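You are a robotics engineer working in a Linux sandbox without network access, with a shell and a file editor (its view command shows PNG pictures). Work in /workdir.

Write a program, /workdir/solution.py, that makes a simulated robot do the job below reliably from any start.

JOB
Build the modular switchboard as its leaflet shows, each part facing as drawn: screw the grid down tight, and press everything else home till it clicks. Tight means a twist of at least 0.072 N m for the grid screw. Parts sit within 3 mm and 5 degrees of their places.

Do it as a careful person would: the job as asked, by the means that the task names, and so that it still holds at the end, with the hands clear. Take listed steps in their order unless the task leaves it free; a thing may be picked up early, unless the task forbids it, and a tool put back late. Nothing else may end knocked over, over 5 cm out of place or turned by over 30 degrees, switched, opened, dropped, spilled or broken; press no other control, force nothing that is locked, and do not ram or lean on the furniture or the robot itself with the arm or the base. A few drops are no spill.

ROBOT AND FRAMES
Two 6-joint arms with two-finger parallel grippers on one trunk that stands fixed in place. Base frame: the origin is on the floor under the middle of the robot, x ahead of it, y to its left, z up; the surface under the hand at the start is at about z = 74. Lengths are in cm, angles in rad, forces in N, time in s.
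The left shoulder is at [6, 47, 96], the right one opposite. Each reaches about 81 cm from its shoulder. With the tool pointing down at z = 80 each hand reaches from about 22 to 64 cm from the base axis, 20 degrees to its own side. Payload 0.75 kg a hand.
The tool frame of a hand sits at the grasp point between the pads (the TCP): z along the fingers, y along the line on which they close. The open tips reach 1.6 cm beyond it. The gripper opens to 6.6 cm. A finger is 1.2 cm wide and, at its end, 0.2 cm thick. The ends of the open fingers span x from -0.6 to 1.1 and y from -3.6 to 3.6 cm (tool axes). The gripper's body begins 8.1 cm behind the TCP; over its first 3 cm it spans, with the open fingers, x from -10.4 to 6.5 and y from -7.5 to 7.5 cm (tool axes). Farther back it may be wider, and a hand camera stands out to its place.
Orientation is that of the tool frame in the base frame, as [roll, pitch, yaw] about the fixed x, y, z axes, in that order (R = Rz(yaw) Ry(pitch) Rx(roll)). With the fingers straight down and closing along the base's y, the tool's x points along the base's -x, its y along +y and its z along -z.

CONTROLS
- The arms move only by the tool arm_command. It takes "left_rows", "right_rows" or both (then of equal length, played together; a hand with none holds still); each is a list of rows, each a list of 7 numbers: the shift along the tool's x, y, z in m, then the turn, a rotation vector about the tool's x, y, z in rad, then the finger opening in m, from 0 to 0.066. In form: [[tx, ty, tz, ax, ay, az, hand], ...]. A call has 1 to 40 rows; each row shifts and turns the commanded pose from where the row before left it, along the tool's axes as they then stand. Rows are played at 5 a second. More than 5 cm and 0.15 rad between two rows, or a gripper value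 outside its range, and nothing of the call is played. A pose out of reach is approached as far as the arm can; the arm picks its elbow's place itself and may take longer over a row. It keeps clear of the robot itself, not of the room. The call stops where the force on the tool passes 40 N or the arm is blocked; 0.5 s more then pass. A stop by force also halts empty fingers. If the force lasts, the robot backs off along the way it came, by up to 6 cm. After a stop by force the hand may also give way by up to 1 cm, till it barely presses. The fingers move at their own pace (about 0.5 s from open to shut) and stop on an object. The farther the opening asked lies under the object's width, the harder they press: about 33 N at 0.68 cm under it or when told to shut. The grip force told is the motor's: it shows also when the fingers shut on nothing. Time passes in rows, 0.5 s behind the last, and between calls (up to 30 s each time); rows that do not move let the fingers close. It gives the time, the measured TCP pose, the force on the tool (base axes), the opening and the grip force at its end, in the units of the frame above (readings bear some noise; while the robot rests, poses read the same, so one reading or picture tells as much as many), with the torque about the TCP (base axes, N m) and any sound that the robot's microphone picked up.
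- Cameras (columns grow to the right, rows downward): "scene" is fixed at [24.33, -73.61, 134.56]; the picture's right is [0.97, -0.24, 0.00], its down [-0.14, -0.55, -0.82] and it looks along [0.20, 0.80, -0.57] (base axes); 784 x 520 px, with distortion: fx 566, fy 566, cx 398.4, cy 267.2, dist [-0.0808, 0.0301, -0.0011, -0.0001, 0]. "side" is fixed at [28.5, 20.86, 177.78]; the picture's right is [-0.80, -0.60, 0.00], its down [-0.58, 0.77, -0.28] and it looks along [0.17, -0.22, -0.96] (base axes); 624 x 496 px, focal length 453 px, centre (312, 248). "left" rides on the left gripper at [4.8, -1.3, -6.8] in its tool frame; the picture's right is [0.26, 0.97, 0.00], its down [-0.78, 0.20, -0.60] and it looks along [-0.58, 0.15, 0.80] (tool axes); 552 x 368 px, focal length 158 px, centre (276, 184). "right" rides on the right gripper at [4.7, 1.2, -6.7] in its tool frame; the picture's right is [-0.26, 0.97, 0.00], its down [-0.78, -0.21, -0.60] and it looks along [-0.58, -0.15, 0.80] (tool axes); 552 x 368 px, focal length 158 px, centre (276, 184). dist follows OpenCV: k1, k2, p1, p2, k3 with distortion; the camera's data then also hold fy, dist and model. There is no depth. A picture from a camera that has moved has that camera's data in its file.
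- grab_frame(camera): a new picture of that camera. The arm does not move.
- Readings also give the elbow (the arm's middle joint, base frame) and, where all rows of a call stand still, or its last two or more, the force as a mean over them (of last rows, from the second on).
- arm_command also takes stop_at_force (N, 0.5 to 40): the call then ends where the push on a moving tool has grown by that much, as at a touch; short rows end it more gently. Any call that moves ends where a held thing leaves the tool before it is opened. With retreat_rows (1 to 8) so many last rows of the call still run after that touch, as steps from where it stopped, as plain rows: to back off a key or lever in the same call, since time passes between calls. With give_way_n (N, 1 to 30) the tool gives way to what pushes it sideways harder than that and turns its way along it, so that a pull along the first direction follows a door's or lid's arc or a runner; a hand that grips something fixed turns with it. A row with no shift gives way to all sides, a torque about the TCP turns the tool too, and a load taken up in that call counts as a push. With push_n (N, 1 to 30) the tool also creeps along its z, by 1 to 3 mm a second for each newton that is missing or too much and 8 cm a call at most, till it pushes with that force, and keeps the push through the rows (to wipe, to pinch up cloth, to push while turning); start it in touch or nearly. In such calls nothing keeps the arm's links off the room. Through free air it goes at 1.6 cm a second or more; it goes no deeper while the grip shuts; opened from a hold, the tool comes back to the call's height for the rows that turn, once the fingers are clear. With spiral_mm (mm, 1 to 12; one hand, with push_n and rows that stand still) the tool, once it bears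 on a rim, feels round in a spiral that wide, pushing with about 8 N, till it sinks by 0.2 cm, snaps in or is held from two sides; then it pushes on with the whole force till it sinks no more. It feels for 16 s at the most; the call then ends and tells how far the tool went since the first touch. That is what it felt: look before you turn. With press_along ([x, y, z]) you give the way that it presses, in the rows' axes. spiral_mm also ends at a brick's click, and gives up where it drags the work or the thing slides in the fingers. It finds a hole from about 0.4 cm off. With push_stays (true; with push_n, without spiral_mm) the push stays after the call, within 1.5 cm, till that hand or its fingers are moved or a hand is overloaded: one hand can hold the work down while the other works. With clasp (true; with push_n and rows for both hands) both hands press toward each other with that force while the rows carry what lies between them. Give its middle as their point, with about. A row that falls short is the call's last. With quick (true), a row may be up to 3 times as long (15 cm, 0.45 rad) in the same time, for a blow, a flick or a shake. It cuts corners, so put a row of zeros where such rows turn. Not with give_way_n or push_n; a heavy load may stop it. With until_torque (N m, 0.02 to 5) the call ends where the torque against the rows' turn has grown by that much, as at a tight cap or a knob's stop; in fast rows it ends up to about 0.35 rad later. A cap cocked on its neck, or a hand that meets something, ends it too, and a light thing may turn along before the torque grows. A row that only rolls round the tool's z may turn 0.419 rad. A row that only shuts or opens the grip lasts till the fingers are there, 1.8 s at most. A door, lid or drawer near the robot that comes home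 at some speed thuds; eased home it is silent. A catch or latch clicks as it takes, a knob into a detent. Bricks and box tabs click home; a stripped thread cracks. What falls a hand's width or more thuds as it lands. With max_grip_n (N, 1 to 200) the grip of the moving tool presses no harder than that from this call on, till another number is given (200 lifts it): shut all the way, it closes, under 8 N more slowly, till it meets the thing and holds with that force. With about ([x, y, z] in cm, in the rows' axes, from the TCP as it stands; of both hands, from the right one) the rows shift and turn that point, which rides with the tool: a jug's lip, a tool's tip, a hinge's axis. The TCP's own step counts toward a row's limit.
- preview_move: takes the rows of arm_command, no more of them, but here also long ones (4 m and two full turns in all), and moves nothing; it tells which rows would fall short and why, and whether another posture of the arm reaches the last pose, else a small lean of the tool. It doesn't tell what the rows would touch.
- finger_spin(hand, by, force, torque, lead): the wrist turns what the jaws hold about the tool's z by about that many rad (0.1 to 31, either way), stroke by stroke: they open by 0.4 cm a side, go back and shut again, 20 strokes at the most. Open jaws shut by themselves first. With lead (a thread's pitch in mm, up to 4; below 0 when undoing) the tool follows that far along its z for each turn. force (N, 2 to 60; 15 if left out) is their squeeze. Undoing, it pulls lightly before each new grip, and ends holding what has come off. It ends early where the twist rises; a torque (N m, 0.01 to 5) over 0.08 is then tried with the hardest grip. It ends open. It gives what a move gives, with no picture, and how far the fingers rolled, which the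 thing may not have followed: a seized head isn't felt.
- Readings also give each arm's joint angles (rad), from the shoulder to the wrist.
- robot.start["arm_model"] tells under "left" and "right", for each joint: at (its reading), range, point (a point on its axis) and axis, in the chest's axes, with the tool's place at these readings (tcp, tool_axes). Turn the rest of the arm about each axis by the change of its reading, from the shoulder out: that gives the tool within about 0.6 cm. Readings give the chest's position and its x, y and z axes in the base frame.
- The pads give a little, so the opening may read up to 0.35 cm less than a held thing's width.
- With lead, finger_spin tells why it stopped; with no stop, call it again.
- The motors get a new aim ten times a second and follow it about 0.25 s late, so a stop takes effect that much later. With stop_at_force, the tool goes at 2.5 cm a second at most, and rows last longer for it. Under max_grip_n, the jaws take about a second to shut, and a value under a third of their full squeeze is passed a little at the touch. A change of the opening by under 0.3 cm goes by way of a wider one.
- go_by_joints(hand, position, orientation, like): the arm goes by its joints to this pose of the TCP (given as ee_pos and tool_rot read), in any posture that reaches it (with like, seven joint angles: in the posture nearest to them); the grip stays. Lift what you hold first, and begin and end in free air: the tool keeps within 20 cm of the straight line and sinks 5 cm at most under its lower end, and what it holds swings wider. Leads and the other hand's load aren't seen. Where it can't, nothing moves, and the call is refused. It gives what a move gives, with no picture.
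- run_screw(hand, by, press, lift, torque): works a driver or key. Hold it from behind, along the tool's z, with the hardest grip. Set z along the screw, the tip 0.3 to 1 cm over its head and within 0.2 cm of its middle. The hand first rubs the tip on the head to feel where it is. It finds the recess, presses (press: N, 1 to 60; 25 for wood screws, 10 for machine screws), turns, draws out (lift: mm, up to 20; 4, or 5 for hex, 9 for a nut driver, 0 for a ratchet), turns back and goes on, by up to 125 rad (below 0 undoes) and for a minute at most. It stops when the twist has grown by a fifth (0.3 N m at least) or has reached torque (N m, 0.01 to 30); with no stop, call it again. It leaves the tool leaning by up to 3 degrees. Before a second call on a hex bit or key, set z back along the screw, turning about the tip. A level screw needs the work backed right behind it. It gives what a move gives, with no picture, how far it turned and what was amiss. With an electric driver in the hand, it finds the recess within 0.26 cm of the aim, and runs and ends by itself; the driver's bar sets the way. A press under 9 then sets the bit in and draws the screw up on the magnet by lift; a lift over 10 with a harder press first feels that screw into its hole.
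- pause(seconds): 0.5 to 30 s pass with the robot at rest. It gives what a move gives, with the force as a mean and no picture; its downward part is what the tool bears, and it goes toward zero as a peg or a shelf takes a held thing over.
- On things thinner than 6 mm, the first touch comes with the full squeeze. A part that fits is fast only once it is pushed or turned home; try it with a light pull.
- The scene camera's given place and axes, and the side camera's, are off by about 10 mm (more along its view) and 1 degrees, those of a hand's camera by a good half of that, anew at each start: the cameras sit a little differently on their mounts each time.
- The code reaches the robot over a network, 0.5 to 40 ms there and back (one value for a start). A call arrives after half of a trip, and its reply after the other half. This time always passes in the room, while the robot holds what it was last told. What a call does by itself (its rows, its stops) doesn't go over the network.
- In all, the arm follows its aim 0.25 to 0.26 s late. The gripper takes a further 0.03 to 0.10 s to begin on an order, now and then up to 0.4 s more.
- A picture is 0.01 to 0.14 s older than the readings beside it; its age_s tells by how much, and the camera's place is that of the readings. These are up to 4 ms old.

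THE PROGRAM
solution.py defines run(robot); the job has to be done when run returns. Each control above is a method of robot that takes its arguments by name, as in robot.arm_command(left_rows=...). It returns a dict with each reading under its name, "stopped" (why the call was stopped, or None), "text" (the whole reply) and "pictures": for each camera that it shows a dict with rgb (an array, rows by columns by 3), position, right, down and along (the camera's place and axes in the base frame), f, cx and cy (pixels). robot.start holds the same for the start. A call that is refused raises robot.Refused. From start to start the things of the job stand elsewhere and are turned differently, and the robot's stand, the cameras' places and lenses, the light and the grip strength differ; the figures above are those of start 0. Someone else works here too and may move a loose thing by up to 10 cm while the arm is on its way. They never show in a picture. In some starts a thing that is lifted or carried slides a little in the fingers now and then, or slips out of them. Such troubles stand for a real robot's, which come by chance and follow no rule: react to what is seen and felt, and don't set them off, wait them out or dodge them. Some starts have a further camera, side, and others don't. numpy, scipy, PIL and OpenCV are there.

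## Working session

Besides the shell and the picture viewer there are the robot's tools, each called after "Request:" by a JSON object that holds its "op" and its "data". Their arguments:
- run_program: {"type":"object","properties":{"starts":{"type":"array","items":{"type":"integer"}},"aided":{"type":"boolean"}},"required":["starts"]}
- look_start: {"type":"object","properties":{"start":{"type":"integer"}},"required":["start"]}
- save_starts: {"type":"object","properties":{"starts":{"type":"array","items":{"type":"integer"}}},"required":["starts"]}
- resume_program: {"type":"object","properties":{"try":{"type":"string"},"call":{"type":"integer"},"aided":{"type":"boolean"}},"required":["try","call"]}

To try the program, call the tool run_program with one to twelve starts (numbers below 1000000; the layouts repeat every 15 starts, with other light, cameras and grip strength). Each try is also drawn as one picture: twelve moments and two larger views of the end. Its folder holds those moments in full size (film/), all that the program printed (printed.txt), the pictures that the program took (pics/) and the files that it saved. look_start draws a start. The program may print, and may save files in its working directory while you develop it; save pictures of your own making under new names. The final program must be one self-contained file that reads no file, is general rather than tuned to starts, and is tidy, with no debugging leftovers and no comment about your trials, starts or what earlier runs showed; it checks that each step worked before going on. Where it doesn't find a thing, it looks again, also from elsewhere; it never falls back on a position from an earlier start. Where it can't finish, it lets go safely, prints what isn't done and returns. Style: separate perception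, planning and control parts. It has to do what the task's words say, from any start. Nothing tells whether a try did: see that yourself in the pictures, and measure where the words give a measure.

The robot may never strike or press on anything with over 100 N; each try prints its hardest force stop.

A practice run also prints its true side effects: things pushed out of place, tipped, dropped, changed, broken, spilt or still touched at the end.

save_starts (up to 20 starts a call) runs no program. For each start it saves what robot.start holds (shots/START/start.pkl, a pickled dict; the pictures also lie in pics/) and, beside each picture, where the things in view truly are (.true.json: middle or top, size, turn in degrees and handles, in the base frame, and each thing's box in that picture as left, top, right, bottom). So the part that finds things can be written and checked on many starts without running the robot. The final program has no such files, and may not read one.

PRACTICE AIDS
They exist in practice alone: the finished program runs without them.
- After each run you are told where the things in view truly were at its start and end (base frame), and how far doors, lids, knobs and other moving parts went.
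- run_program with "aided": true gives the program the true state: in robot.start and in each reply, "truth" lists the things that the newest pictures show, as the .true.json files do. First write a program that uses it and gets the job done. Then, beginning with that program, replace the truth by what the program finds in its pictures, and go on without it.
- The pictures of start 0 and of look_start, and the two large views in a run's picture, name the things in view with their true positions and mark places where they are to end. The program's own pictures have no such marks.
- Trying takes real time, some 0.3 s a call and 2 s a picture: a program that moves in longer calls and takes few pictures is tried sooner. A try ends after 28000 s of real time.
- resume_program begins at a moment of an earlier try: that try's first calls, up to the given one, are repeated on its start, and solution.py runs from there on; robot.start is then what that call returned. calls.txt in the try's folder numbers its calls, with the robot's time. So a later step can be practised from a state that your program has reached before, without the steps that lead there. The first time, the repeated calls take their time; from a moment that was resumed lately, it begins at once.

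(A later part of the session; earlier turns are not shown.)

```bash
cd /workdir && cat src/c_perception.py
```

```text
# ======================================================================================
# Perception
# ======================================================================================


class Picture:
    """One picture of a hand camera, with the arm's state and the camera's pose in the work frame."""

    def __init__(self, shot, joints, opening, mount, camera):
        self.rgb = cv2.GaussianBlur(np.asarray(shot["rgb"], np.float32), (0, 0), 0.7)
        self.focal = shot["f"]
        self.middle = np.array([shot["cx"], shot["cy"]]) - 0.5
        self.size = np.array(self.rgb.shape[1::-1])
        self.joints, self.opening, self.mount, self.camera = joints, opening, mount, camera
        fingers = np.zeros(self.rgb.shape[:2], np.uint8)
        for corners in self.project(apply(self.tool, finger_corners(opening))):
            for piece in np.concatenate([corners[:-1], corners[1:]], 1):
                cv2.fillConvexPoly(fingers, cv2.convexHull(np.round(piece).astype(np.int32)), 1)
        self.fingers = cv2.dilate(fingers, np.ones((9, 9), np.uint8)) > 0

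    @property
    def eye(self):
        return self.camera[:3, 3]

    @property
    def tool(self):
        return self.camera @ inverse(self.mount)

    def project(self, points):
        local = (points - self.eye) @ self.camera[:3, :3]
        return local[..., :2] / np.maximum(local[..., 2:], 0.02) * self.focal + self.middle

    def shows(self, points):
        """Whether the points lie in the picture, and off the fingers or between them."""
        pixels, tool = self.project(points), self.tool
        inside = np.clip(pixels, 4, self.size - 5)
        between = (abs((points - tool[:3, 3]) @ tool[:3, :3]) < [4, self.opening / 2 + 0.25, 3]).all(-1)
        return (inside == pixels).all(-1) & (between | ~self.fingers[inside[..., 1].astype(int), inside[..., 0].astype(int)])

    def colours(self, pixels):
        flat = pixels.reshape(-1, 2).astype(np.float32)
        padded = np.resize(flat, (len(flat) // 1024 + 1, 1024, 2))
        values = cv2.remap(self.rgb, padded, None, cv2.INTER_LINEAR, borderMode=cv2.BORDER_REPLICATE)
        return values.reshape(-1, 3)[:len(flat)].reshape(pixels.shape[:-1] + (3,))

    def tones(self, points):
        """Logarithms of the colours at the points: lightness, red over blue, green over both."""
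        return np.log(self.colours(self.project(points)) + 8) @ np.array([[1 / 3] * 3, [1, 0, -1], [-0.5, 1, -0.5]]).T

    def mat_tone(self):
        points = lattice(np.arange(MAT_X[0] + 0.7, MAT_X[1]), np.arange(MAT_Y[0] + 0.5, MAT_Y[1]), [0])
        points = points[self.shows(points)]
        points = points[~self.blocked(points, [Thing(BOX)], 0.3)]
        tones = self.tones(points[np.argsort(length(points - self.eye))])
        tones = tones[tones[:, 1] < -0.15][:300]
        return np.median(tones, 0) if len(tones) > 10 else np.array([4.4, -0.35, 0.01])

    def blocked(self, points, things, margin=-0.03):
        hidden = np.zeros(len(points), bool)
        rays = unit(points - self.eye)
        for thing in things:
            near = ~hidden & (length(np.cross(rays, thing.pose[:3, 3] - self.eye)) < thing.shape.radius + 0.5)
            if near.any():
                hidden[near] = thing.hides(self.eye, points[near], margin)
        return hidden


@dataclass
class Fit:
    pose: np.ndarray
    information: np.ndarray
    sought: int
    found: int

    @property
    def share(self):
        return self.found / max(self.sought, 1)


def edge_points(picture, thing, others, spacing=6.0):
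    """Points along the edges of the thing that the picture should show, and the edges' normals in it."""
    edges = apply(thing.pose, thing.shape.outline(apply(inverse(thing.pose), picture.eye)))
    along = edges[:, 1] - edges[:, 0]
    sight = edges.mean(1) - picture.eye
    counts = np.minimum(length(np.cross(along, sight)) / length(sight) ** 2 * picture.focal / spacing + 0.85, 60)
    index = np.repeat(np.arange(len(edges)), counts.astype(int))
    fractions = (np.arange(len(index)) - np.searchsorted(index, index) + 0.8) / (counts.astype(int)[index] + 0.6)
    points = edges[index, 0] + fractions[:, None] * along[index]
    pixels = picture.project(points)
    tangents = unit(picture.project(points + 1e-3 * along[index]) - pixels)
    keep = picture.shows(points) & (length(points - picture.eye) < 55)
    keep[keep] = ~picture.blocked(points[keep], [thing, *others])
    return points[keep], tangents[keep, ::-1] * [-1, 1]


def nearest_edges(picture, pixels, normals, reach):
    """Where the colour changes most within reach of the pixels, along the normals, and by how much."""
    steps = np.arange(-reach - 1.5, reach + 1.6, 0.5)
    sideways = np.array([-2, -0.7, 0.7, 2])[:, None, None, None] * (normals[:, ::-1] * [-1, 1])[:, None]
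    profile = picture.colours(pixels[:, None] + steps[:, None] * normals[:, None] + sideways).mean(0)
    change = length(profile[:, 2:] - profile[:, :-2])
    before, at, after, steps = change[:, :-2], change[:, 1:-1], change[:, 2:], steps[2:-2]
    score = ((at >= before) & (at > after)) * np.sqrt(at) * np.exp(-0.5 * (steps / (0.6 * reach)) ** 2)
    best = np.arange(len(pixels)), score.argmax(1)
    bend = np.minimum(before[best] - 2 * at[best] + after[best], -1e-6)
    offsets = steps[best[1]] + np.clip(0.25 * (before[best] - after[best]) / bend, -0.5, 0.5)
    return pixels + offsets[:, None] * normals, at[best] * (score[best] > 0)


def fit_edges(sights, pose, covariance, reaches, others=()):
    """Moves a pose, within its covariance, till the edges of the things that ride on it match the pictures.

    Each sight is a picture with these things, placed relative to the pose; the others may hide them.
    """
    guess, stiffness = pose, np.linalg.inv(covariance)
    for reach in reaches:
        local, planes, depths, strengths = [], [], [], []
        for picture, things in sights:
            placed = [Thing(thing.shape, pose @ thing.pose) for thing in things]
            for thing in placed:
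                points, normals = edge_points(picture, thing, [t for t in (*placed, *others) if t is not thing])
                pixels, strength = nearest_edges(picture, picture.project(points), normals, reach)
                view = inverse(picture.camera)[:3]
                planes.append(np.c_[normals * picture.focal, ((picture.middle - pixels) * normals).sum(1)] @ view)
                depths.append(np.tile(view[2], (len(points), 1)))
                local.append(apply(inverse(pose), points))
                strengths.append(strength)
        local, planes, depths, strengths = map(np.concatenate, (local, planes, depths, strengths))
        for scale in np.maximum(reach * 0.5 ** np.arange(5), 0.2 * reach + 0.2):
            points = apply(pose, local)
            depth = np.maximum((points * depths[:, :3]).sum(1) + depths[:, 3], 0.1)
            misses = ((points * planes[:, :3]).sum(1) + planes[:, 3]) / depth
            slopes = np.c_[planes[:, :3], np.cross(points - pose[:3, 3], planes[:, :3])] / depth[:, None]
            weights = np.minimum(strengths / 8, 1) ** 2 / (1 + (misses / scale) ** 2) ** 2 / max(1, scale) ** 2
            information = slopes.T @ (slopes * weights[:, None])
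            pull = slopes.T @ (weights * misses) + stiffness @ difference(pose, guess)
            pose = nudged(pose, -np.linalg.solve(information + stiffness, pull))
    return Fit(pose, information, len(misses), int(((abs(misses) < 1) & (strengths > 3)).sum()))


class Calibration:
    """Where one arm's tool and camera truly are, learnt from pictures of its fingers and of the bench."""

    OFFSETS, SAG, ORIGIN, MOUNT = slice(0, 6), slice(6, 12), slice(12, 15), slice(15, 21)
    PRIOR = np.array([0.04, 0.02, 0.02, 0.05, 0.05, 0.05] + [0.01] * 6 + [30, 30, 0.5] + [0.7] * 3 + [0.012] * 3)
    SCATTER = spread(0.05, 0.05, 0.05, 0.003, 0.003, 0.003)

    def __init__(self, linkage, given_mount):
        self.linkage, self.given_mount = linkage, given_mount
        self.guess = np.zeros(len(self.PRIOR))
        self.guess[self.ORIGIN] = 45, 0, MAT_HEIGHT
        self.values, self.covariance = self.guess.copy(), spread(*self.PRIOR)
        self.stiffness = np.linalg.inv(self.covariance)
        self.views = []

    @property
    def mount(self):
        return nudged(self.given_mount, self.values[self.MOUNT])

    @property
    def base(self):
        """The robot's base frame in the work frame."""
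        return shift(*-self.values[self.ORIGIN])

    def error(self, q):
        return self.values[self.OFFSETS] + self.values[self.SAG] * self.linkage.weight_levers(q)

    def tool(self, q):
        return self.base @ self.linkage.pose(q + self.error(q))

    def joints(self, tools):
        """What the motors read when the tool is at these poses of the work frame."""
        true = self.linkage.joints(inverse(self.base) @ tools)
        return true - self.error(true - self.error(true))

    def camera(self, q):
        """The camera's pose, and its step for a unit change of each calibration value."""
        tool, motion = self.linkage.motion(q + self.error(q))
        camera = tool @ self.mount
        motion = lever(camera[:3, 3] - tool[:3, 3]) @ motion
        return self.base @ camera, np.hstack([motion, motion * self.linkage.weight_levers(q), -np.eye(6, 3),
                                              np.kron(np.eye(2), tool[:3, :3])])

    def learn_mount(self, mount, information):
        known = np.linalg.inv(np.linalg.inv(information + np.eye(6)) + spread(*[0.015] * 3, *[0.002] * 3))
        block_of = self.MOUNT, self.MOUNT
        self.stiffness[block_of] = np.diag(self.PRIOR[self.MOUNT] ** -2) + known
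        self.values[self.MOUNT] = self.guess[self.MOUNT] = difference(mount, self.given_mount)
        self.covariance = np.linalg.inv(self.stiffness)

    def learn_view(self, q, camera, information):
        self.views.append((q, camera, np.linalg.inv(np.linalg.inv(information + 1e-3 * np.eye(6)) + self.SCATTER)))
        if len(self.views) > 60:
            del self.views[20]
        for _ in range(4 if len(self.views) < 12 else 1):
            stiffness, pull = self.stiffness.copy(), self.stiffness @ (self.guess - self.values)
            for joints, seen, weight in self.views:
                expected, slopes = self.camera(joints)
                miss = difference(seen, expected)
                if len(self.views) > 8:
                    weight = weight / np.sqrt(1 + miss @ weight @ miss / 12)
                stiffness += slopes.T @ weight @ slopes
                pull += slopes.T @ weight @ miss
            self.covariance = np.linalg.inv(stiffness)
            self.values = self.values + self.covariance @ pull

    def doubt(self, q):
        """The covariance of the camera's pose."""
        slopes = self.camera(q)[1]
        return slopes @ self.covariance @ slopes.T + 2 * self.SCATTER


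def locate(pictures, thing, covariance, reaches, others=()):
    """Fits the pose of one thing to the pictures."""
    return fit_edges([(picture, [Thing(thing.shape)]) for picture in pictures], thing.pose, covariance, reaches, others)


def locate_camera(sights, covariance, reaches, others=()):
    """Fits the pose of the camera, the same in all the sights, to things whose places are known."""
    camera = sights[0][0].camera
    riding = [(picture, [Thing(t.shape, inverse(camera) @ t.pose) for t in things]) for picture, things in sights]
    fit = fit_edges(riding, camera, covariance, reaches, others)
    return replace(fit, pose=camera @ inverse(fit.pose) @ camera)


def place_camera(picture, covariance, things, others, load):
    """Fits the camera to near things, whose edges may lie close together or behind the load in the hand."""
    expected, best = picture.camera, None
    for x, y in ((0, 0), (0.25, 0), (-0.25, 0), (0, 0.25), (0, -0.25)):
        picture.camera = shift(x, y) @ expected
        for reaches, margin in (((6, 4, 3), 0.2), ((2, 2), 0.1)):
            held = [Thing(load.shape.grown(margin), picture.tool @ load.pose)] if load else []
            fit = locate_camera([(picture, things)], covariance, reaches, others + held)
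            picture.camera = fit.pose
        if best is None or fit.share > best.share + 0.03:
            best = fit
        if best.share > 0.92:
            break
    return best


def find_mount(pictures):
    """The camera's pose in the tool frame, from pictures of the dark fingers before a light wall."""
    given = pictures[0].mount
    offsets = lattice(*[np.linspace(-1.8, 1.8, 25)] * 3)
    contrast, sights = 0, []
    for picture in pictures:
        picture.camera = given
        picture.fingers[:] = False
        fingers = Thing(Shape(finger_edges(picture.opening, picture.eye)))
        points, normals = edge_points(picture, fingers, [], 12)
        cores = np.c_[0.3 + 0 * points[:, 0], np.sign(points[:, 1]) * (picture.opening / 2 + 0.55), 0 * points[:, 0]]
        normals *= np.sign(((picture.project(points) - picture.project(cores)) * normals).sum(1))[:, None]
        pixels = picture.project(points - offsets[:, None])
        for distance in (-5, -2, 2, 5):
            light = np.minimum(picture.colours(pixels + distance * normals).mean(-1), 130)
            contrast = contrast + np.sign(distance) * light.sum(1)
        sights.append((picture, [fingers]))
    for picture in pictures:
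        picture.camera = shift(*offsets[np.argmax(contrast)]) @ given
    return locate_camera(sights, spread(*Calibration.PRIOR[Calibration.MOUNT]), (8, 4, 2))


def find_box(picture):
    """The camera's pose in the work frame, from a picture whose camera is roughly placed over the mat."""
    cell = 0.5
    axis = np.arange(-50, 50, cell)
    points = lattice(axis, axis, [BOX_TOP - 1]).reshape(len(axis), len(axis), 3)
    rgb = picture.colours(picture.project(points)) + 10
    wood = np.clip((rgb[..., 0] - rgb[..., 2]) / (rgb[..., 0] + rgb[..., 2]) - 0.1, -0.25, 0.25) * picture.shows(points)
    near = np.arange(-18, 18.1, cell)
    candidates = []
    for yaw in np.arange(-16, 17, 4) * DEG:
        gap = (abs(apply(turn(-yaw * Z), lattice(near, near, [0]))[:, :2]) - [BOX_X, BOX_Y]).max(1)
        pattern = ((gap < 0.3) * 1.0 - 1.3 * ((gap > 0.3) & (gap < 4))).reshape(len(near), len(near))
        match = cv2.filter2D(wood, -1, pattern, borderType=cv2.BORDER_CONSTANT)
        x, y, _ = points.reshape(-1, 3)[match.argmax()]
        candidates.append((match.max(), turn(-yaw * Z) @ shift(-x, -y) @ picture.camera))
    fits = []
    for _, camera in sorted(candidates, key=lambda candidate: -candidate[0])[:4]:
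        about_box = lever(camera[:3, 3] - BOX_TOP * Z)
        covariance = about_box @ spread(2, 2, 2, 0.07, 0.07, 0.07) @ about_box.T
        for scale in (0.95, 1.0, 1.05):
            picture.camera = shift(*camera[:3, 3] * (scale - 1)) @ camera
            picture.camera = locate_camera([(picture, [Thing(BOX)])], covariance, (8, 5, 3)).pose
            fits.append(locate_camera([(picture, [Thing(BOX), Thing(BENCH)])], covariance, (6, 3, 2)))
< truncated lines 288-307 >
...ight[:, 0])
    return float(counts @ (misses / (weights + 1e-9)) / counts.sum()) if counts.any() else 1.0


def rocker_evidence(pictures, part, others):
    """The log odds that a rocker's raised end, whose walls lie in shade, is where its pose has it."""
    evidence = 0.0
    for picture in pictures:
        side = np.sign(apply(inverse(part.pose), picture.eye)[1])
        xs = np.r_[np.linspace(1.0, 1.75, 6), -np.linspace(1.0, 1.75, 6)]
        wall, top = (apply(part.pose, lattice(xs, [side * y], [z])) for y, z in ((0.9, 3.65), (0.45, 3.77)))
        foot, head, along = picture.project(apply(part.pose, [(1.4, 0, 3.5), (1.4, 0, 3.8), (0, 0, 3.5)]))
        width = abs(np.linalg.det([head - foot, unit(along - foot)]))
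        if width > 0.7 and picture.shows(wall).all() and not picture.blocked(wall, others, 0.1).any():
            shade = (picture.tones(top) - picture.tones(wall))[:, 0] @ np.sign(xs) / 6
            evidence += np.clip(50 * (width - 0.4) * shade, -12, 12)
    return evidence


def arrow_evidence(pictures, part, others):
    """The log odds that the grid's yellow arrow points the way that its pose has it."""
    evidence = 0.0
    points = apply(part.pose, lattice([-0.42, 0.42], [-0.42, 0.42], [0.5]))
    for picture in pictures:
        if picture.shows(points).all() and not picture.blocked(points, others).any():
            evidence += np.clip(15 * picture.tones(points)[:, 1] @ [1, 1, -1, -1], -12, 12)
    return evidence


FACING_SIGNS = {ROCKER: rocker_evidence, GRID: arrow_evidence}
CELL = 0.125
SURE, LIKELY = 0.7, 0.42  # the marks from which on a part counts as seen: anywhere, and where it was before


def edge_field(pictures, low, high, height, things):
    """How edges run on a level plane where the pictures agree: complex numbers at twice their normals' angle."""
    rows, columns = np.ceil(np.subtract(high, low) / CELL / 4).astype(int)
    coarse = lattice(low[0] + CELL * (4 * np.arange(rows) + 1.5), low[1] + CELL * (4 * np.arange(columns) + 1.5), [height])
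    plane = np.array([[0, CELL, low[0]], [CELL, 0, low[1]], [0, 0, height], [0, 0, 1]])
    size = 4 * columns, 4 * rows
    total, weights = np.zeros(size[::-1], np.complex64), 0.02
    for picture in pictures:
        distance = length(coarse - picture.eye)
        weight = picture.shows(coarse) * (distance < 36) * (picture.eye[2] - height) / distance * (15 / distance) ** 2
        weight[weight > 0] *= ~picture.blocked(coarse[weight > 0], things)
        if weight.max() > 0:
            lens = np.array([[picture.focal, 0, picture.middle[0]], [0, picture.focal, picture.middle[1]], Z])
            flat = cv2.warpPerspective(picture.rgb, lens @ inverse(picture.camera)[:3] @ plane, size,
                                       flags=cv2.WARP_INVERSE_MAP | cv2.INTER_LINEAR, borderMode=cv2.BORDER_REPLICATE)
            slopes = cv2.Scharr(flat, -1, 0, 1, scale=1 / 32) + 1j * cv2.Scharr(flat, -1, 1, 0, scale=1 / 32)
            squares = np.einsum("ijk,ijk->ij", slopes, slopes)
            weight = cv2.resize(np.maximum(weight, 0).reshape(rows, columns).astype(np.float32), size)
            total += squares * (weight / (abs(squares) + 60))
            weights += weight
    return total / weights


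def top_outline(shape, pose):
    """The main edges of a shape as seen from above: their height, and points and directions as complex numbers."""
    eye = apply(inverse(pose), 6 * shape.radius * Z)
    points, ways = [], []
    for start, end in shape.outline(eye):
        way = pose[:3, :3] @ (end - start)
        count = int(length(way[:2]) / 0.05)
        points += [start + (i + 0.5) / count * (end - start) for i in range(count)]
        ways += [unit(way[:2])] * count
    shown = ~shape.hides(eye, np.array(points))
    points, ways = apply(pose, points)[shown], np.array(ways)[shown]
    height = np.percentile(points[:, 2], 55, method="nearest")
    level = abs(points[:, 2] - height) < 0.3
    return round(height, 2), points[level, :2] @ [1, 1j], ways[level] @ [1, 1j]


def outline_matches(field, points, ways, sector, count):
    """The places (from the field's corner) and the yaws within the sector at which an outline lies best."""
    radius = abs(points).max()
    stride = 4 if radius > 8 else 1
    cell = stride * CELL
    field = field.reshape(len(field) // stride, stride, -1, stride).mean((1, 3))
    half = int(radius / cell) + 3
    yaws = np.linspace(0, sector, int(sector * radius / (2.5 * cell)) + 1, endpoint=False)
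    best, best_yaw = np.full(field.shape, -1.0, np.float32), np.zeros(field.shape)
    for yaw in yaws:
        spots, pattern = points * np.exp(1j * yaw) / cell, np.zeros((2 * half + 1,) * 2, np.complex64)
        np.add.at(pattern, tuple(np.round([spots.real, spots.imag]).astype(int) + half), -ways ** 2 * np.exp(2j * yaw))
        match = sum(cv2.filter2D(np.ascontiguousarray(of(field)), -1, np.ascontiguousarray(of(pattern)),
                                 borderType=cv2.BORDER_CONSTANT) for of in (np.real, np.imag)) / len(points)
        best, best_yaw = np.maximum(best, match), np.where(match > best, yaw, best_yaw)
    peaks = np.argwhere((best == cv2.dilate(best, np.ones((13, 13)))) & (best > 0.2 / stride ** 0.5))
    peaks = peaks[np.argsort(-best[tuple(peaks.T)])[:count]]
    return [(peak * cell + (cell - CELL) / 2, best_yaw[tuple(peak)]) for peak in peaks]


def resting_poses(kind, tipped):
    """The ways in which a part lies on a level plane, with the turn after which each looks the same from above."""
    if kind is DRIVER:
        return [(DRIVER_LYING, 2 * np.pi)]
    if not tipped:
        return [(shift(), 2 * np.pi / kind.outlines)]
    poses = []
    for rotation, repeats in ((np.pi * X, kind.outlines), (np.pi / 2 * X, 1), (np.pi / 2 * Y, 1))[:2 + (kind.outlines == 2)]:
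        corners = apply(turn(rotation), kind.shape.edges.reshape(-1, 3))
        middle = (corners.min(0) + corners.max(0)) / 2
        poses.append((shift(-middle[0], -middle[1], -corners[:, 2].min()) @ turn(rotation), 2 * np.pi / repeats))
    return poses


def nearest_pictures(pictures, thing, count):
    points = apply(thing.pose, thing.shape.surface())
    worth = np.array([p.shows(points).mean() / length(p.eye - points.mean(0)) ** 2 for p in pictures])
    return [pictures[i] for i in np.argsort(-worth)[:count] if worth[i] > max(0.25 * worth.max(), 3e-4)]


def examine(pictures, kind, pose, others, habit=0.0):
    """Fits a part of this kind near the pose and turns it the right way round. Gives it with a mark of about 1.

    The habit is by how much another way round must look better than the given one.
    """
    pictures = nearest_pictures(pictures, Thing(kind.shape, pose), 6)
    turns = kind.turns(kind.outlines)[:kind.outlines // kind.symmetry]
    if min(colour_miss(pictures, Part(kind, pose @ t), others) for t in turns) > 0.66:
        return 0.0, None
    tilt = 0.01 if tilt_of(pose) < 0.05 else 0.1
    scale = pictures[0].focal / length(pictures[0].eye - pose[:3, 3])
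    reaches = [reach for reach in (9, 6, 4) if reach < scale * (0.3 + 0.04 * kind.shape.radius)] + [3, 2]
    covariance = spread(0.3, 0.3, 0.03 + 2 * tilt, tilt, tilt, 0.1)
    fits = [locate(pictures, Thing(kind.shape, pose @ shift(z=along)), covariance, reaches, others)
            for along in ((0, 0.8, -0.8, 1.6) if kind is DRIVER else (0,))]
    pose = max(fits, key=lambda fit: fit.share).pose
    unhidden = sum(len(edge_points(picture, Thing(kind.shape, pose), [])[0]) for picture in pictures)
    marked = []
    for t in turns:
        fit = locate(pictures, Thing(kind.shape, pose @ t), covariance / 4, [2], others)
        part = Part(kind, fit.pose)
        part.evidence = FACING_SIGNS[kind](pictures, part, others) if kind in FACING_SIGNS else 0.0
        marked.append((fit.found / max(fit.sought + 3, 0.75 * unhidden) + 0.25 - colour_miss(pictures, part, others), part))
    return max(marked, key=lambda entry: entry[0] + 0.1 * entry[1].evidence + habit * (entry is marked[0]))


def recognise(pictures, part, others):
    """Looks for a known part within a few millimetres of its pose. Gives a mark, and the part as it is seen."""
    best = 0.0, None
    for x, y in ((0, 0), (0, 0.5), (0, -0.5), (0.5, 0), (-0.5, 0)):
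        mark, seen = examine(pictures, part.kind, shift(x, y) @ part.pose, others, habit=0.1)
        if mark > best[0] + 0.04:
            best = mark, seen
        if best[0] > 0.95:
            break
    return best


def overlap(part, others):
    core = apply(part.pose, (part.shape.surface() + part.shape.surface().mean(0)) / 2)
    return any(other.distance(core).min() < 0 or part.distance(apply(other.pose, other.shape.centres)).min() < 0
               for other in others)


def can_rest(part, things):
    """Whether something bears the part, and nothing else takes up its room."""
    footprint = apply(part.pose, part.shape.surface())
    footprint[:, 2] = footprint[:, 2].min()
    return min(thing.distance(footprint).min() for thing in things) < 0.3 and not overlap(part, things)


def find_parts(pictures, kinds, areas, things, tipped=False):
    """Finds parts of these kinds, each at most as often as it is listed, that rest on the areas (low, high, z)."""
    found, fields = [], {}
    for _, group in itertools.groupby(sorted(kinds, key=lambda k: -k.shape.radius), lambda k: k.shape.radius > 2.5):
        wanted, marked, known = list(group), [], [*things, *found]
        for kind, area in itertools.product(dict.fromkeys(wanted), range(len(areas))):
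            low, high, z = np.subtract(areas[area][0], 4), np.add(areas[area][1], 4), areas[area][2]
            for rest, sector in resting_poses(kind, tipped):
                height, points, ways = top_outline(kind.shape, rest)
                if (area, height) not in fields:
                    fields[area, height] = edge_field(pictures, low, high, z + height, known)
                count = int(np.clip(np.prod(high - low) / 60, 4, 14))
                for place, yaw in outline_matches(fields[area, height], points, ways, sector, count):
                    pose = shift(*low + place, z) @ turn(yaw * Z) @ rest
                    if (place > 3).all() and (place < high - low - 3).all():
                        marked.append(examine(pictures, kind, pose, known))
        for mark, part in sorted(marked, key=lambda entry: -entry[0]):
            if mark > 0.4: part.mark = mark  #dbg
            if mark > SURE and part.kind in wanted and can_rest(part, [*things, *found]):
                wanted.remove(part.kind)
                found.append(part)
    return found


def locate_held(picture, shape, holds):
    """Fits the pose, in the tool's frame, of the part between the fingers.

    It is near one of the given holds, unless it has slid or swung. Gives the fit and the hold to expect from now on.
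    """
    tool = picture.tool
    axes = np.kron(np.eye(2), tool[:3, :3]) @ lever(holds[0][:3, 3] - PAD)
    swing = min(0.2, 1.0 / shape.radius)

    def fitted(hold, play, reaches):
        covariance = axes @ spread(play, 0.04, play, 0.02, 0.4 * play, 0.02) @ axes.T
        fit = locate([picture], Thing(shape, tool @ hold), covariance, reaches)
        return replace(fit, pose=inverse(tool) @ fit.pose)

    reaches = (6, 4, 3, 2) if shape.radius > 3 else (3, 2)
    still, hold = max(((fitted(hold, 0.08, reaches), hold) for hold in holds), key=lambda pair: pair[0].share)
    best, to_beat = still, still.share + 0.04 + 6 / max(still.sought, 1)
    for x, z, pitch in sorted(lattice([0, -0.5, 0.5], [0, 0.4], np.arange(-2, 3)), key=length):
        if to_beat > (0.9 if x or z or pitch else 1):
            break
        fit = fitted(shift(*PAD + [x, 0, z]) @ turn(pitch * swing * Y) @ shift(*-PAD) @ hold, 0.2, (7, 4, 3, 2))
        if fit.share > to_beat and fit.found > best.found:
            best, to_beat = fit, fit.share + 0.05
    return best, (hold if best is still and shape.radius < 3 else best.pose)


def trace_blade(picture, background, pose, reach):
    """Where the screwdriver's blade shows against an earlier picture without it, within reach of its given pose.

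    Gives its tip and a point on its shaft, both on the plane through the given axis that faces the camera.
    """
    cell, axis = 0.03, pose[:3, 2]
    across = unit(np.cross(axis, picture.eye - pose[:3, 3]))
    lateral, axial = np.arange(-reach - 1, reach + 1, cell), np.arange(-reach - 1, 8, cell)
    points = pose[:3, 3] + axial[:, None, None] * axis + lateral[:, None] * across
    behind = picture.eye + unit(points - picture.eye) * length(pose[:3, 3] - picture.eye)
    shown = picture.shows(points) & background.shows(behind)
    change = np.log((picture.colours(picture.project(points)) + 15) / (background.colours(background.project(behind)) + 15))
    change = np.clip(length(change - np.median(change[shown], 0)) - 0.1, 0, 1.2) * shown
    ridge = cv2.filter2D(np.minimum(change, 0.4), -1, np.repeat([[-1, 0, 1, 1, 0, -1]], [7, 3, 7, 8, 3, 7], 1) / 14)
    rows, columns = np.flatnonzero(axial > 0.5)[::3], np.flatnonzero(abs(lateral) < reach)
    slopes = np.linspace(-0.07, 0.07, 25) * reach
    lines = columns[:, None] + np.round(slopes[:, None, None] * axial / cell).astype(int)
    scores = ridge[rows, lines[..., rows]].mean(-1)
    line = lines[np.unravel_index(scores.argmax(), scores.shape)]
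    band = np.take_along_axis(change, np.clip(line[:, None] + np.arange(-20, 21), 0, len(lateral) - 1), 1)
    heights, widths = np.meshgrid(np.arange(-25, 26) * cell, abs(np.arange(-15, 16)) * cell, indexing="ij")
    point = np.float32(widths < np.minimum(0.25, 0.07 + 0.5 * heights)) * (heights > 0)
    match = cv2.matchTemplate(np.float32(band), point, cv2.TM_CCOEFF_NORMED)[axial[25:-25] < reach]
    row, column = np.add(np.unravel_index(match.argmax(), match.shape), (25, -5))
    trace_blade.seen = change, match.max(), scores.max(), row, line  #dbg
    if match.max() < 0.6:
        return None
    return points[row, line[row] + column], points[-1, line[-1]]


def locate_driver(sights, pose, covariance, reach):
    """The screwdriver's pose from pictures with their backgrounds; None unless each of them shows its blade."""
    stiffness, pull = np.linalg.inv(covariance), np.zeros(6)
    for picture, background in sights:
        seen = trace_blade(picture, background, pose, reach)
        if seen is None:
            return None
        for point, height in zip(seen, (0, 8)):
            ray, offset = point - picture.eye, height * pose[:3, 2]
            across = unit(np.cross(pose[:3, 2], ray))
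            for normal in (across / 0.06,) if height else (across / 0.02, unit(np.cross(across, ray)) / 0.04):
                slope = normal @ lever(offset)[:3]
                stiffness += np.outer(slope, slope)
                pull += slope * (normal @ (point - pose[:3, 3] - offset))
    return nudged(pose, np.linalg.solve(stiffness, pull))
```

```bash
cd /workdir && sed -n 286,309p src/c_perception.py; cat src/d_planning.py
```

```text
            picture.camera = locate_camera([(picture, [Thing(BOX)])], covariance, (8, 5, 3)).pose
            fits.append(locate_camera([(picture, [Thing(BOX), Thing(BENCH)])], covariance, (6, 3, 2)))
    return max(fits, key=lambda fit: fit.found)


def colour_miss(pictures, part, others):
    """How badly the colours of the part's patches match the pictures, from 0 to 1."""
    spots = np.array(part.kind.patches)
    points, normals = apply(part.pose, spots[:, :3]), spots[:, 3:6] @ part.pose[:3, :3].T
    upright = 1 - np.maximum(normals[:, 2:], 0)
    expected, tolerance = spots[:, 6:9] - upright * [0.9, 0, 0], spots[:, 9:] + upright * [0.3, 0.1, 0.02]
    misses, weights = np.zeros(len(spots)), np.zeros(len(spots))
    for picture in pictures:
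        sight = picture.eye - points
        weight = picture.shows(points) * np.maximum((unit(sight) * normals).sum(1) - 0.3, 0) * (20 / length(sight)) ** 3
        weight *= ~picture.blocked(points + 0.05 * normals, [part, *others])
        errors = picture.tones(points) - picture.mat_tone - expected
        hand_shadow = np.interp(length(sight).mean(), [9, 18], [0.9, 0.1])
        errors[:, 0] -= np.clip(weight @ errors[:, 0] / (weight.sum() + 1e-9), -hand_shadow, 0.1)
        squares = ((errors / tolerance) ** 2).sum(1)
        misses, weights = misses + weight * squares / (squares + 4), weights + weight
    counts = np.minimum(weights, 0.5 * weights.max()) * (1 - 0.7 * upright[:, 0])
    return float(counts @ (misses / (weights + 1e-9)) / counts.sum()) if counts.any() else 1.0

# ======================================================================================
# Planning
# ======================================================================================

LEANS = lattice(*[np.linspace(-40, 40, 9) * DEG] * 2, [0])
ATTITUDES = np.array([turn(lean) @ turn(roll * Z) @ FINGERS_DOWN for lean in LEANS[length(LEANS) < 43 * DEG]
                      for roll in np.arange(-180, 180, 20) * DEG])
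FINGER_GAP, SEAT_GAP = 0.9, 0.25  # how much wider than a part the fingers open: on the bench, and in the box
SKEWS = np.arange(-45, 46, 15) * DEG  # closing fingers turn a part that lies this much askew to them
RELAY_COST, SKEW_COST = 5, 12
STROKE = 5.2  # how far the wrist turns a screw in one go
SWING = np.linspace(0.84, -0.84, 22)  # the headings through which a level hand turns the upright screwdriver
DRIVER_RELAY = shift(*RACK_PLACES[0] + np.array([0, 1.6, -0.35])) @ turn(-93.7 * DEG * X) @ shift(z=-HANDLE)


class Failure(Exception):
    """A step did not work."""


def strain(arm, tools):
    """How hard it is for the arm to work finely at these tool poses; infinite where it cannot get there."""
    linkage, q = arm.linkage, arm.calibration.joints(tools)
    spare = (np.minimum(q - linkage.low, linkage.high - q) / [0.1, 0.04, 0.1, 0.1, 0.06, 0.15]).min(-1)
    bend = np.minimum(q[..., 2], (q + arm.calibration.error(q))[..., 2]) - linkage.crank
    stretch = 1 / np.sin(np.maximum(bend, 0.1) / 2)
    cost = 0.5 * np.maximum(stretch - 2, 0) ** 2 + np.maximum(2 - spare, 0) ** 2
    return np.where((spare > 1) & (bend > 0.3) & (linkage.posture * q[..., 4] > 0.3) & (abs(q[..., 3]) < 1.6), cost, np.inf)


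def clearance(body, tools, things):
    """For each tool pose, the least room between the body (points with their margins) and the things."""
    points, margins = body
    if tools[..., 0, 0].size * len(points) > 40_000:
        return np.concatenate([clearance(body, half, things) for half in np.array_split(tools, 2)])
    placed = points @ np.swapaxes(tools[..., :3, :3], -1, -2) + tools[..., None, :3, 3]
    room = np.full(placed.shape[:-1], 5.0)
    for thing in things:
        local = apply(inverse(thing.pose), placed)
        near = ((local > thing.shape.low - 4) & (local < thing.shape.high + 4)).all(-1)
        room[near] = np.minimum(room[near], thing.shape.distance(local[near]))
    return (room - margins).min(-1)


def within_reach(arm, tool, pivot=np.zeros(3)):
    """The tool pose, leant towards the shoulder about a point of its frame as far as it takes for the arm to reach it."""
    shoulder = apply(arm.calibration.base, arm.linkage.shoulder)
    for _ in range(45):
        if length(tool[:3, 3] - tool[:3, 2] * arm.linkage.hand - shoulder) < arm.linkage.span - 1.2:
            break
        lean = DEG * unit(np.cross(shoulder - tool[:3, 3], tool[:3, 2]))
        tool = nudged(tool @ shift(*pivot), np.r_[0, 0, 0, lean]) @ shift(*-pivot)
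    return tool


def sweep(arm, start, goal, pace=1.0):
    """Tool poses, a row apart, along a straight line; the last joint turns evenly, within its range."""
    rolls = arm.calibration.joints(np.array([start, goal]))[:, 5]
    swing = unit(np.cross(start[:3, 2], goal[:3, 2])) * np.arccos(np.clip(start[:3, 2] @ goal[:3, 2], -1, 1))
    way = goal[:3, 3] - start[:3, 3]
    count = int(max(length(way) / 3.5, (np.ptp(rolls) + length(swing) + length(way[:2]) / 50) / 0.13) / pace) + 1
    poses = []
    for fraction in np.arange(1, count) / count:
        pose = within_reach(arm, nudged(start, fraction * np.r_[way, swing]))
        roll = rolls[0] + fraction * (rolls[1] - rolls[0]) - arm.calibration.joints(pose)[5]
        poses.append(pose @ turn(arm.linkage.sense * roll * Z))
    return poses + [goal]


def route(arm, goal, things):
    """The lowest free way to the goal: straight up, across, and straight down."""
    start, body = arm.tool, arm.body()
    tips = [pose[2, 3] for pose in (start, goal)]
    best, least = None, np.inf
    for retreat, rise in itertools.product((0, 5, 10), (0, 1.5, 3, 4.5, 6, 8, 10, 13, 16)):
        ends = [within_reach(arm, shift(z=max(min(tips) + rise - pose[2, 3], 0)) @ pose) for pose in (start, goal)]
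        stops = [ends[0], *(within_reach(arm, shift(-retreat) @ end) for end in ends if retreat), ends[1]]
        across = [pose for a, b in itertools.pairwise(stops) for pose in sweep(arm, a, b)]
        if np.isinf(strain(arm, np.array(across))).any():
            continue
        room = clearance(body, np.array([ends[0], *across]), things)
        risk = (np.maximum(1.8 - room, 0) ** 3).sum()
        if room.min() > -0.6 and risk < 0.9 * least:
            best, least = sweep(arm, start, ends[0], 0.6) + across + sweep(arm, ends[1], goal, 0.5), risk
        if least == 0:
            break
    if best is None:
        raise Failure("there is no free way for the arm")
    return best


def viewpoints(arm, target, distance, things, glance=0.0):
    """Free tool poses from which the hand camera has the target in the open part of its picture, a glance aside."""
    eye = arm.calibration.mount[:3, 3]
    tools, outward = ATTITUDES.copy(), unit(eye * [1, 1, 0])
    tools[:, :3, 3] = target - tools[:, :3, :3] @ (eye + distance * apply(turn(glance * outward), unit(Z - 0.2 * outward)))
    tools = tools[strain(arm, tools) < 2]
    return tools[clearance(arm.body(), tools, things) > 2]


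def search_pattern(near):
    """Points to look at, each with the camera's distance: three rounds over the bench, outwards from a point."""
    views = []
    for distance, offset in ((17, 0), (14, 4), (21, -3)):
        targets = lattice(np.array([-10, 2, 13]) + offset / 2, np.arange(-36, 37, 9) + offset, [2])
        targets[:, 2] += 3 * (abs(targets[:, :2]) < [BOX_X, BOX_Y]).all(1)
        views += [(target, distance) for target in targets[np.argsort(length(targets[:, :2] - near[:2]))]]
    return views


def grasps(kind):
    """Tool poses in the part's frame that hold it, and the part's width between the pads."""
    tools, widths = [], []
    for (point, heading, width), half, pitch in itertools.product(kind.grips, (0, np.pi), range(-180, 180, 6)):
        tools.append(shift(*point) @ turn((heading + half + np.pi / 2) * Z) @ turn(pitch * DEG * Y)
                     @ FINGERS_DOWN @ shift(*-PAD))
        widths.append(width)
    return np.array(tools), np.array(widths)


def posture_cost(arm, tools):
    tilt = np.arccos(np.clip(-tools[..., 2, 2], -1, 1))
    camera_high = np.maximum(tools[..., 2, 0], 0)
    cost = strain(arm, tools) + (tilt / (30 * DEG)) ** 2 + (tools[..., 2, 1] / 0.15) ** 2 + 2 * camera_high
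    return np.where((tilt < 56 * DEG) & (abs(tools[..., 2, 1]) < 0.4), cost, np.inf)


def crowding_cost(arm, tools, opening, things):
    """The cost of the hand's nearness to things while it comes straight down to the tool poses."""
    body = hand_points(min(opening, WIDEST), arm.calibration.mount)
    room = np.min([clearance(body, shift(z=rise) @ tools, things) for rise in (0, 1, 2.5, 4.5)], 0)
    near_edge = [thing for thing in things if isinstance(thing, Part) and thing.pose[0, 3] < MAT_X[0] + 2]
    lack = np.maximum(0.6 - room, 1.4 - clearance(body, tools, near_edge))
    return np.where(room > -0.1, (np.maximum(lack, 0) / 0.33) ** 2, np.inf)


def grasp_costs(arm, tools, openings, things):
    """What it costs to have the hand at each of the tool poses, with the fingers that far open."""
    costs = posture_cost(arm, tools)
    for opening in set(openings):
        chosen = (costs < 30) & (openings == opening)
        costs[chosen] += crowding_cost(arm, tools[chosen], opening, things)
    return np.where((costs < 30) & (openings < WIDEST), costs, np.inf)


def askew(tools, widths, skew):
    """The grasps turned about the upright through their pads, and the openings that they then need."""
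    pads = tools[:, :3, :3] @ PAD + tools[:, :3, 3]
    turned = turn(skew * Z) @ tools
    turned[:, :3, 3] += pads - apply(turn(skew * Z), pads)
    return turned, (widths + 2.3 * abs(np.sin(skew))) / np.cos(skew) + FINGER_GAP


@dataclass
class Carry:
    """One way to take a part and to put it somewhere else."""
    cost: float = np.inf
    arm: object = None
    take: np.ndarray = None  # the tool in the part's frame as the fingers close
    opening: float = 0.0
    held: np.ndarray = None  # the part in the tool's frame once they have closed
    width: float = 0.0
    goal: np.ndarray = None
    final: bool = True  # whether the goal is the part's seat, and not a place to change the grasp
    then: object = None  # the carry that is to follow

    def ends(self, pose):
        """The tool's poses wherever it takes or leaves a part that starts from this pose."""
        return [pose @ self.take, self.goal @ inverse(self.held), *(self.then.ends(self.goal) if self.then else ())]


def cheapest(carries):
    return min(carries, key=lambda carry: carry.cost, default=Carry())


def plan_direct(arms, kind, pose, goals, things, gap=FINGER_GAP, skews=(0,)):
    """The best way to move a part to one of the goals in a single grasp, which opens by the gap there."""
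    tools, widths = grasps(kind)
    carries = []
    for arm, skew in itertools.product(arms, skews):
        takes, openings = askew(pose @ tools, widths, skew)
        costs = grasp_costs(arm, takes, openings, things) + SKEW_COST * abs(skew)
        usable = np.flatnonzero(np.isfinite(costs))
        for goal in goals if len(usable) else ():
            total = costs[usable] + 1.5 * grasp_costs(arm, goal @ tools[usable], widths[usable] + gap, things)
            i = usable[total.argmin()]
            carries.append(Carry(total.min(), arm, inverse(pose) @ takes[i], openings[i], inverse(tools[i]), widths[i], goal))
    return cheapest(carries)


def free_places(kind, rests, things):
    """Poses on the mat, in these ways of resting, where the part has room all round; for a plate, the empty racks."""
    if kind.plate:
        places = np.array([shift(*place) @ t for place in RACK_PLACES for t in kind.turns(2)])
        return places[clearance((kind.shape.surface() * 0.9, 0), shift(z=0.3) @ places, things) > 0.1]
    spots = [shift(*spot) for spot in lattice(np.arange(-10.6, 18, 1.5), np.arange(-38, 38, 1.5), [0])]
    yaws = kind.turns(1 if kind.symmetry == ROUND and len(rests) == 1 else 12)
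    places = (np.array(spots)[:, None] @ np.array([yaw @ rest for yaw in yaws for rest in rests])).reshape(-1, 4, 4)
    corners = kind.shape.corners() @ np.swapaxes(places[:, :3, :3], 1, 2) + places[:, None, :3, 3]
    places = places[((corners[..., 0] > MAT_X[0]) & (abs(corners[..., 1]) < MAT_Y[1])).all(1)]
    others = [thing for thing in things if thing.shape is not BENCH]
    for points, rise in ((kind.shape.corners(), 0), (kind.shape.surface(), 0), (kind.shape.surface(), 1.5)):
        places = places[clearance((points, 0), shift(z=rise) @ places, others) > 1.0]
    return places


def plan_relay(arms, part, places, things, goals=(), skews=(0,)):
    """A carry to one of the places; where goals are given, to one from which a second carry leads to them."""
    tools, widths = grasps(part.kind)

    def ease(ends):
        costs = np.full(len(places), np.inf)
        for arm in arms:
            there = np.min([grasp_costs(arm, *end, things) for end in ends], 0)
            usable = np.argsort(there)[:min(np.isfinite(there).sum(), 80)]
            here = posture_cost(arm, places[:, None] @ tools[usable])
            costs = np.minimum(costs, (there[usable] + here).min(1, initial=np.inf))
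        return costs

    rough = ease([askew(part.pose @ tools, widths, skew) for skew in skews])
    if goals:
        rough += ease([(goal @ tools, widths + SEAT_GAP) for goal in goals])
    best, tried = Carry(), 0
    while rough.min(initial=np.inf) < best.cost - 1 and tried < (10 if best.arm else 60):
        place, tried = places[rough.argmin()], tried + 1
        rough += 1.5 * (length(places[:, :3, 3] - place[:3, 3]) < 2) * (places[:, :3, 0] @ place[:3, 0] > 0.8)
        first = plan_direct(arms, part.kind, part.pose, [place], things, skews=skews)
        if goals:
            first.then = plan_direct(arms, part.kind, place, goals, things, SEAT_GAP)
            first.cost += first.then.cost
        best = cheapest([best, first])
    return replace(best, cost=best.cost + RELAY_COST, final=False)


def plan_towards(arms, parts, seat_pose, things):
    """Of these like parts the one that is the easiest to bring to the seat, and its next carry."""
    kind = parts[0].kind
    goals = [seat_pose @ t for t in kind.turns(kind.symmetry)]

    def direct(part, around):
        return plan_direct(arms, kind, part.pose, goals, around, SEAT_GAP)

    def relay(part, around):
        return plan_relay(arms, part, free_places(kind, [shift()], around), around, goals)

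    def fetch(part, around):
        """Brings nearer what no hand can take squarely, and lays on its side what lies upside down."""
        sides = [rest @ t for rest, _ in resting_poses(kind, True)[1:] for t in kind.turns(2)]
        if tilt_of(part.pose) > 2:
            return plan_relay(arms, part, free_places(kind, sides, around), around)
        if tilt_of(part.pose) > 1 or np.isinf(plan_direct(arms, kind, part.pose, [part.pose], around).cost):
            return plan_relay(arms, part, free_places(kind, [shift()], around), around, skews=SKEWS)
        return Carry()

    best = parts[0], Carry()
    for (good_enough, way), part in itertools.product(((0, direct), (RELAY_COST + 4, relay), (99, fetch)), parts):
        if best[1].cost > good_enough:
            carry = way(part, [thing for thing in things if thing is not part])
            best = min(best, (part, carry), key=lambda plan: plan[1].cost)
    return best


def plan_carry(arms, parts, seat_pose, things, loose):
    """The next part to take, and its carry: one of these like parts, or a loose one that is in the hand's way."""
    part, carry = plan_towards(arms, parts, seat_pose, things)
    if np.isfinite(carry.cost):
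        return part, carry
    movable = [other for other in loose if other not in parts and not other.kind.plate]
    part, carry = plan_towards(arms, parts, seat_pose, [thing for thing in things if thing not in movable])
    if np.isfinite(carry.cost):
        ends = np.array(carry.ends(part.pose))
        hand = hand_points(carry.opening, carry.arm.calibration.mount)
        kept_free = [Thing(Shape(solids=block(9, 5, -12, 2, -2)), end) for end in ends]
        rooms = {other: min(clearance(hand, ends, [other]).min(), clearance((part.shape.surface(), 0.5), carry.goal, [other]))
                 for other in movable}
        for other in sorted((other for other in movable if rooms[other] < 0.5), key=rooms.get):
            around = [thing for thing in things if thing is not other]
            aside = plan_relay(arms, other, free_places(other.kind, [shift()], around + kept_free), around)
            if np.isfinite(aside.cost):
                return other, aside
    raise Failure(f"no hand can take the {part.kind.name} where it lies")


def plan_set_down(arm, things):
    """A free place near the hand where it can stand or lay down what it holds."""
    kind = arm.load.kind
    lying = [rest @ t for rest, _ in resting_poses(kind, True) for t in kind.turns(kind.outlines)]
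    for rests in ([shift()], lying):
        places = free_places(kind, rests, things)
        tools = places @ inverse(arm.load.pose)
        costs = posture_cost(arm, tools) + 0.05 * length(tools[:, :3, 3] - arm.tool[:3, 3])
        near = np.argsort(costs)[:200]
        costs = costs[near] + crowding_cost(arm, tools[near], arm.width + FINGER_GAP, things)
        if np.isfinite(costs).any():
            return places[near[costs.argmin()]]
    raise Failure(f"there is no place to put the {kind.name} down")


def plan_press(arms, part, point, things):
    """The arm, the opening and the tool's pose with which the fingertips touch the part on both sides of the point."""
    tools, widths = grasps(part.kind)
    tools, openings = part.pose @ tools, 0.5 * widths
    lowest = FINGERTIP - np.clip(5 * tools[:, 2, :1], -0.48, 0.48) * X
    tools[:, :3, 3] = point - (tools[:, :3, :3] @ lowest[..., None])[..., 0]
    costs = np.array([grasp_costs(arm, shift(z=0.2) @ tools, openings, things) for arm in arms])
    if np.isinf(costs.min()):
        raise Failure(f"no hand can press on the {part.kind.name}")
    arm, best = np.unravel_index(costs.argmin(), costs.shape)
    return arms[arm], openings[best], tools[best]


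def plan_turning(arms, point):
    """The arm that can best spin its upright tool over the point, and the tool's pose at the start of a stroke."""
    options = []
    for arm in arms:
        tool = within_reach(arm, shift(*point) @ FINGERS_DOWN @ shift(z=-FINGERTIP[2]))
        tool = shift(*point - apply(tool, FINGERTIP * Z)) @ tool
        tool = tool @ turn(-arm.linkage.sense * arm.calibration.joints(tool)[5] * Z)
        options.append((strain(arm, tool) + 100 * tilt_of(tool @ FINGERS_DOWN), arm, tool @ turn(-STROKE / 2 * Z)))
    cost, arm, tool = min(options, key=lambda option: option[0])
    if np.isinf(cost):
        raise Failure("no hand can stand upright over the screw")
    return arm, tool


def handle_holds(stations, pitches, depths):
    """Poses of the screwdriver across the fingers, with its tip on the camera's side and pitched forward."""
    return [shift(*FINGERTIP - depth * Z) @ turn(-(90 + pitch) * DEG * Y) @ shift(z=-station)
            for station, pitch, depth in lattice(stations, pitches, depths)]


WORKING_HOLDS = handle_holds([HANDLE], [0, 5], [1.25, 1.1, 0.95, 0.8])
FAR_HOLDS = handle_holds([HANDLE, HANDLE + 3], [0, 10, 20, 25, 30, 35], [1.05, 0.85, 0.7, 0.55])


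def plan_handling(arm, pose, holds, things):
    """The best of these holds for a screwdriver that lies at the pose. The goal is that pose, spun to suit the hand."""
    spun, width, carries = pose @ np.array(DRIVER.turns(120)), 2 * DRIVER.shape.high[0], []
    for hold in holds:
        tools, fingertip = spun @ inverse(hold), apply(inverse(hold), FINGERTIP)
        costs = strain(arm, tools) + 10 * (1 + tools[:, 2, 2]) - 8 * length(fingertip[:2]) + abs(fingertip[2] - HANDLE)
        usable = np.flatnonzero((costs < 20) & (tools[:, 2, 2] < -0.6))
        if len(usable):
            costs = costs[usable] + crowding_cost(arm, tools[usable], width + FINGER_GAP, things)
            carries.append(Carry(costs.min(), arm, inverse(hold), width + FINGER_GAP, hold, width, spun[usable[costs.argmin()]]))
    return cheapest(carries)


def plan_laying(arm, places, things):
    """The first of these places at which the hand can let go of the screwdriver, just above it if need be."""
    for place, rise in itertools.product(places, (0.1, 0.35, 0.6)):
        carry = plan_handling(arm, shift(z=rise) @ place, [arm.load.pose], things)
        if np.isfinite(carry.cost):
            return carry.goal
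    raise Failure("there is no place to put the screwdriver down")


def driving_pose(arm, hold, tip, heading):
    """The tool's pose that has the screwdriver upright on its tip, swung by the heading out of the arm's plane."""
    outward, fingers = tip - apply(arm.calibration.base, arm.linkage.shoulder), hold[2, :3]
    yaw = np.arctan2(outward[1], outward[0]) - np.arctan2(fingers[1], fingers[0]) + heading
    return shift(*tip) @ turn(yaw * Z) @ inverse(hold)


def driving_room(arm, head):
    """The room that the screwdriver and the hand take up while they work over a screw's head."""
    hand = Shape(solids=span((-24, 3.5), (-5.8, 5.8), (-32, -3)) + span((0, 6.6), (-3, 3), (-10, -6)))
    return [Thing(Shape(solids=drum(0.5, 0, 10) + drum(2, 10, 35)), shift(*head)),
            *(Thing(hand, driving_pose(arm, arm.load.pose, head, heading)) for heading in SWING[::7])]


def plan_watching(arm, point, things):
    """The two tool poses from which the hand camera best tells where a thing stands over the point."""
    tools = np.empty((0, 4, 4))
    for distance, glance in lattice([13, 15, 17, 20, 23, 27], [0, -0.45, 0.45, -0.8, 0.8]):
        if len(tools) < 1000:
            tools = np.concatenate([tools, viewpoints(arm, point, distance, things, glance)])
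    rays = (tools @ arm.calibration.mount)[:, :3, 3] - point
    easy = (arm.calibration.joints(tools)[:, 4] > 0.5) & (unit(rays)[:, 2] > 0.4)
    tools, rays = tools[easy], rays[easy]
    blur = length(rays) / np.sqrt(length(unit(rays)[:, :2]))
    joints = arm.calibration.joints(tools)
    costs = np.hypot(blur[:, None], blur) / (length(np.cross(unit(rays)[:, None], unit(rays))) + 1e-6)
    costs *= 1 + 0.06 * length(joints[:, None] - joints)
    if costs.min(initial=np.inf) > 200:
        raise Failure("the other hand cannot watch the screw")
    return [tools[i] for i in np.unravel_index(costs.argmin(), costs.shape)]
```

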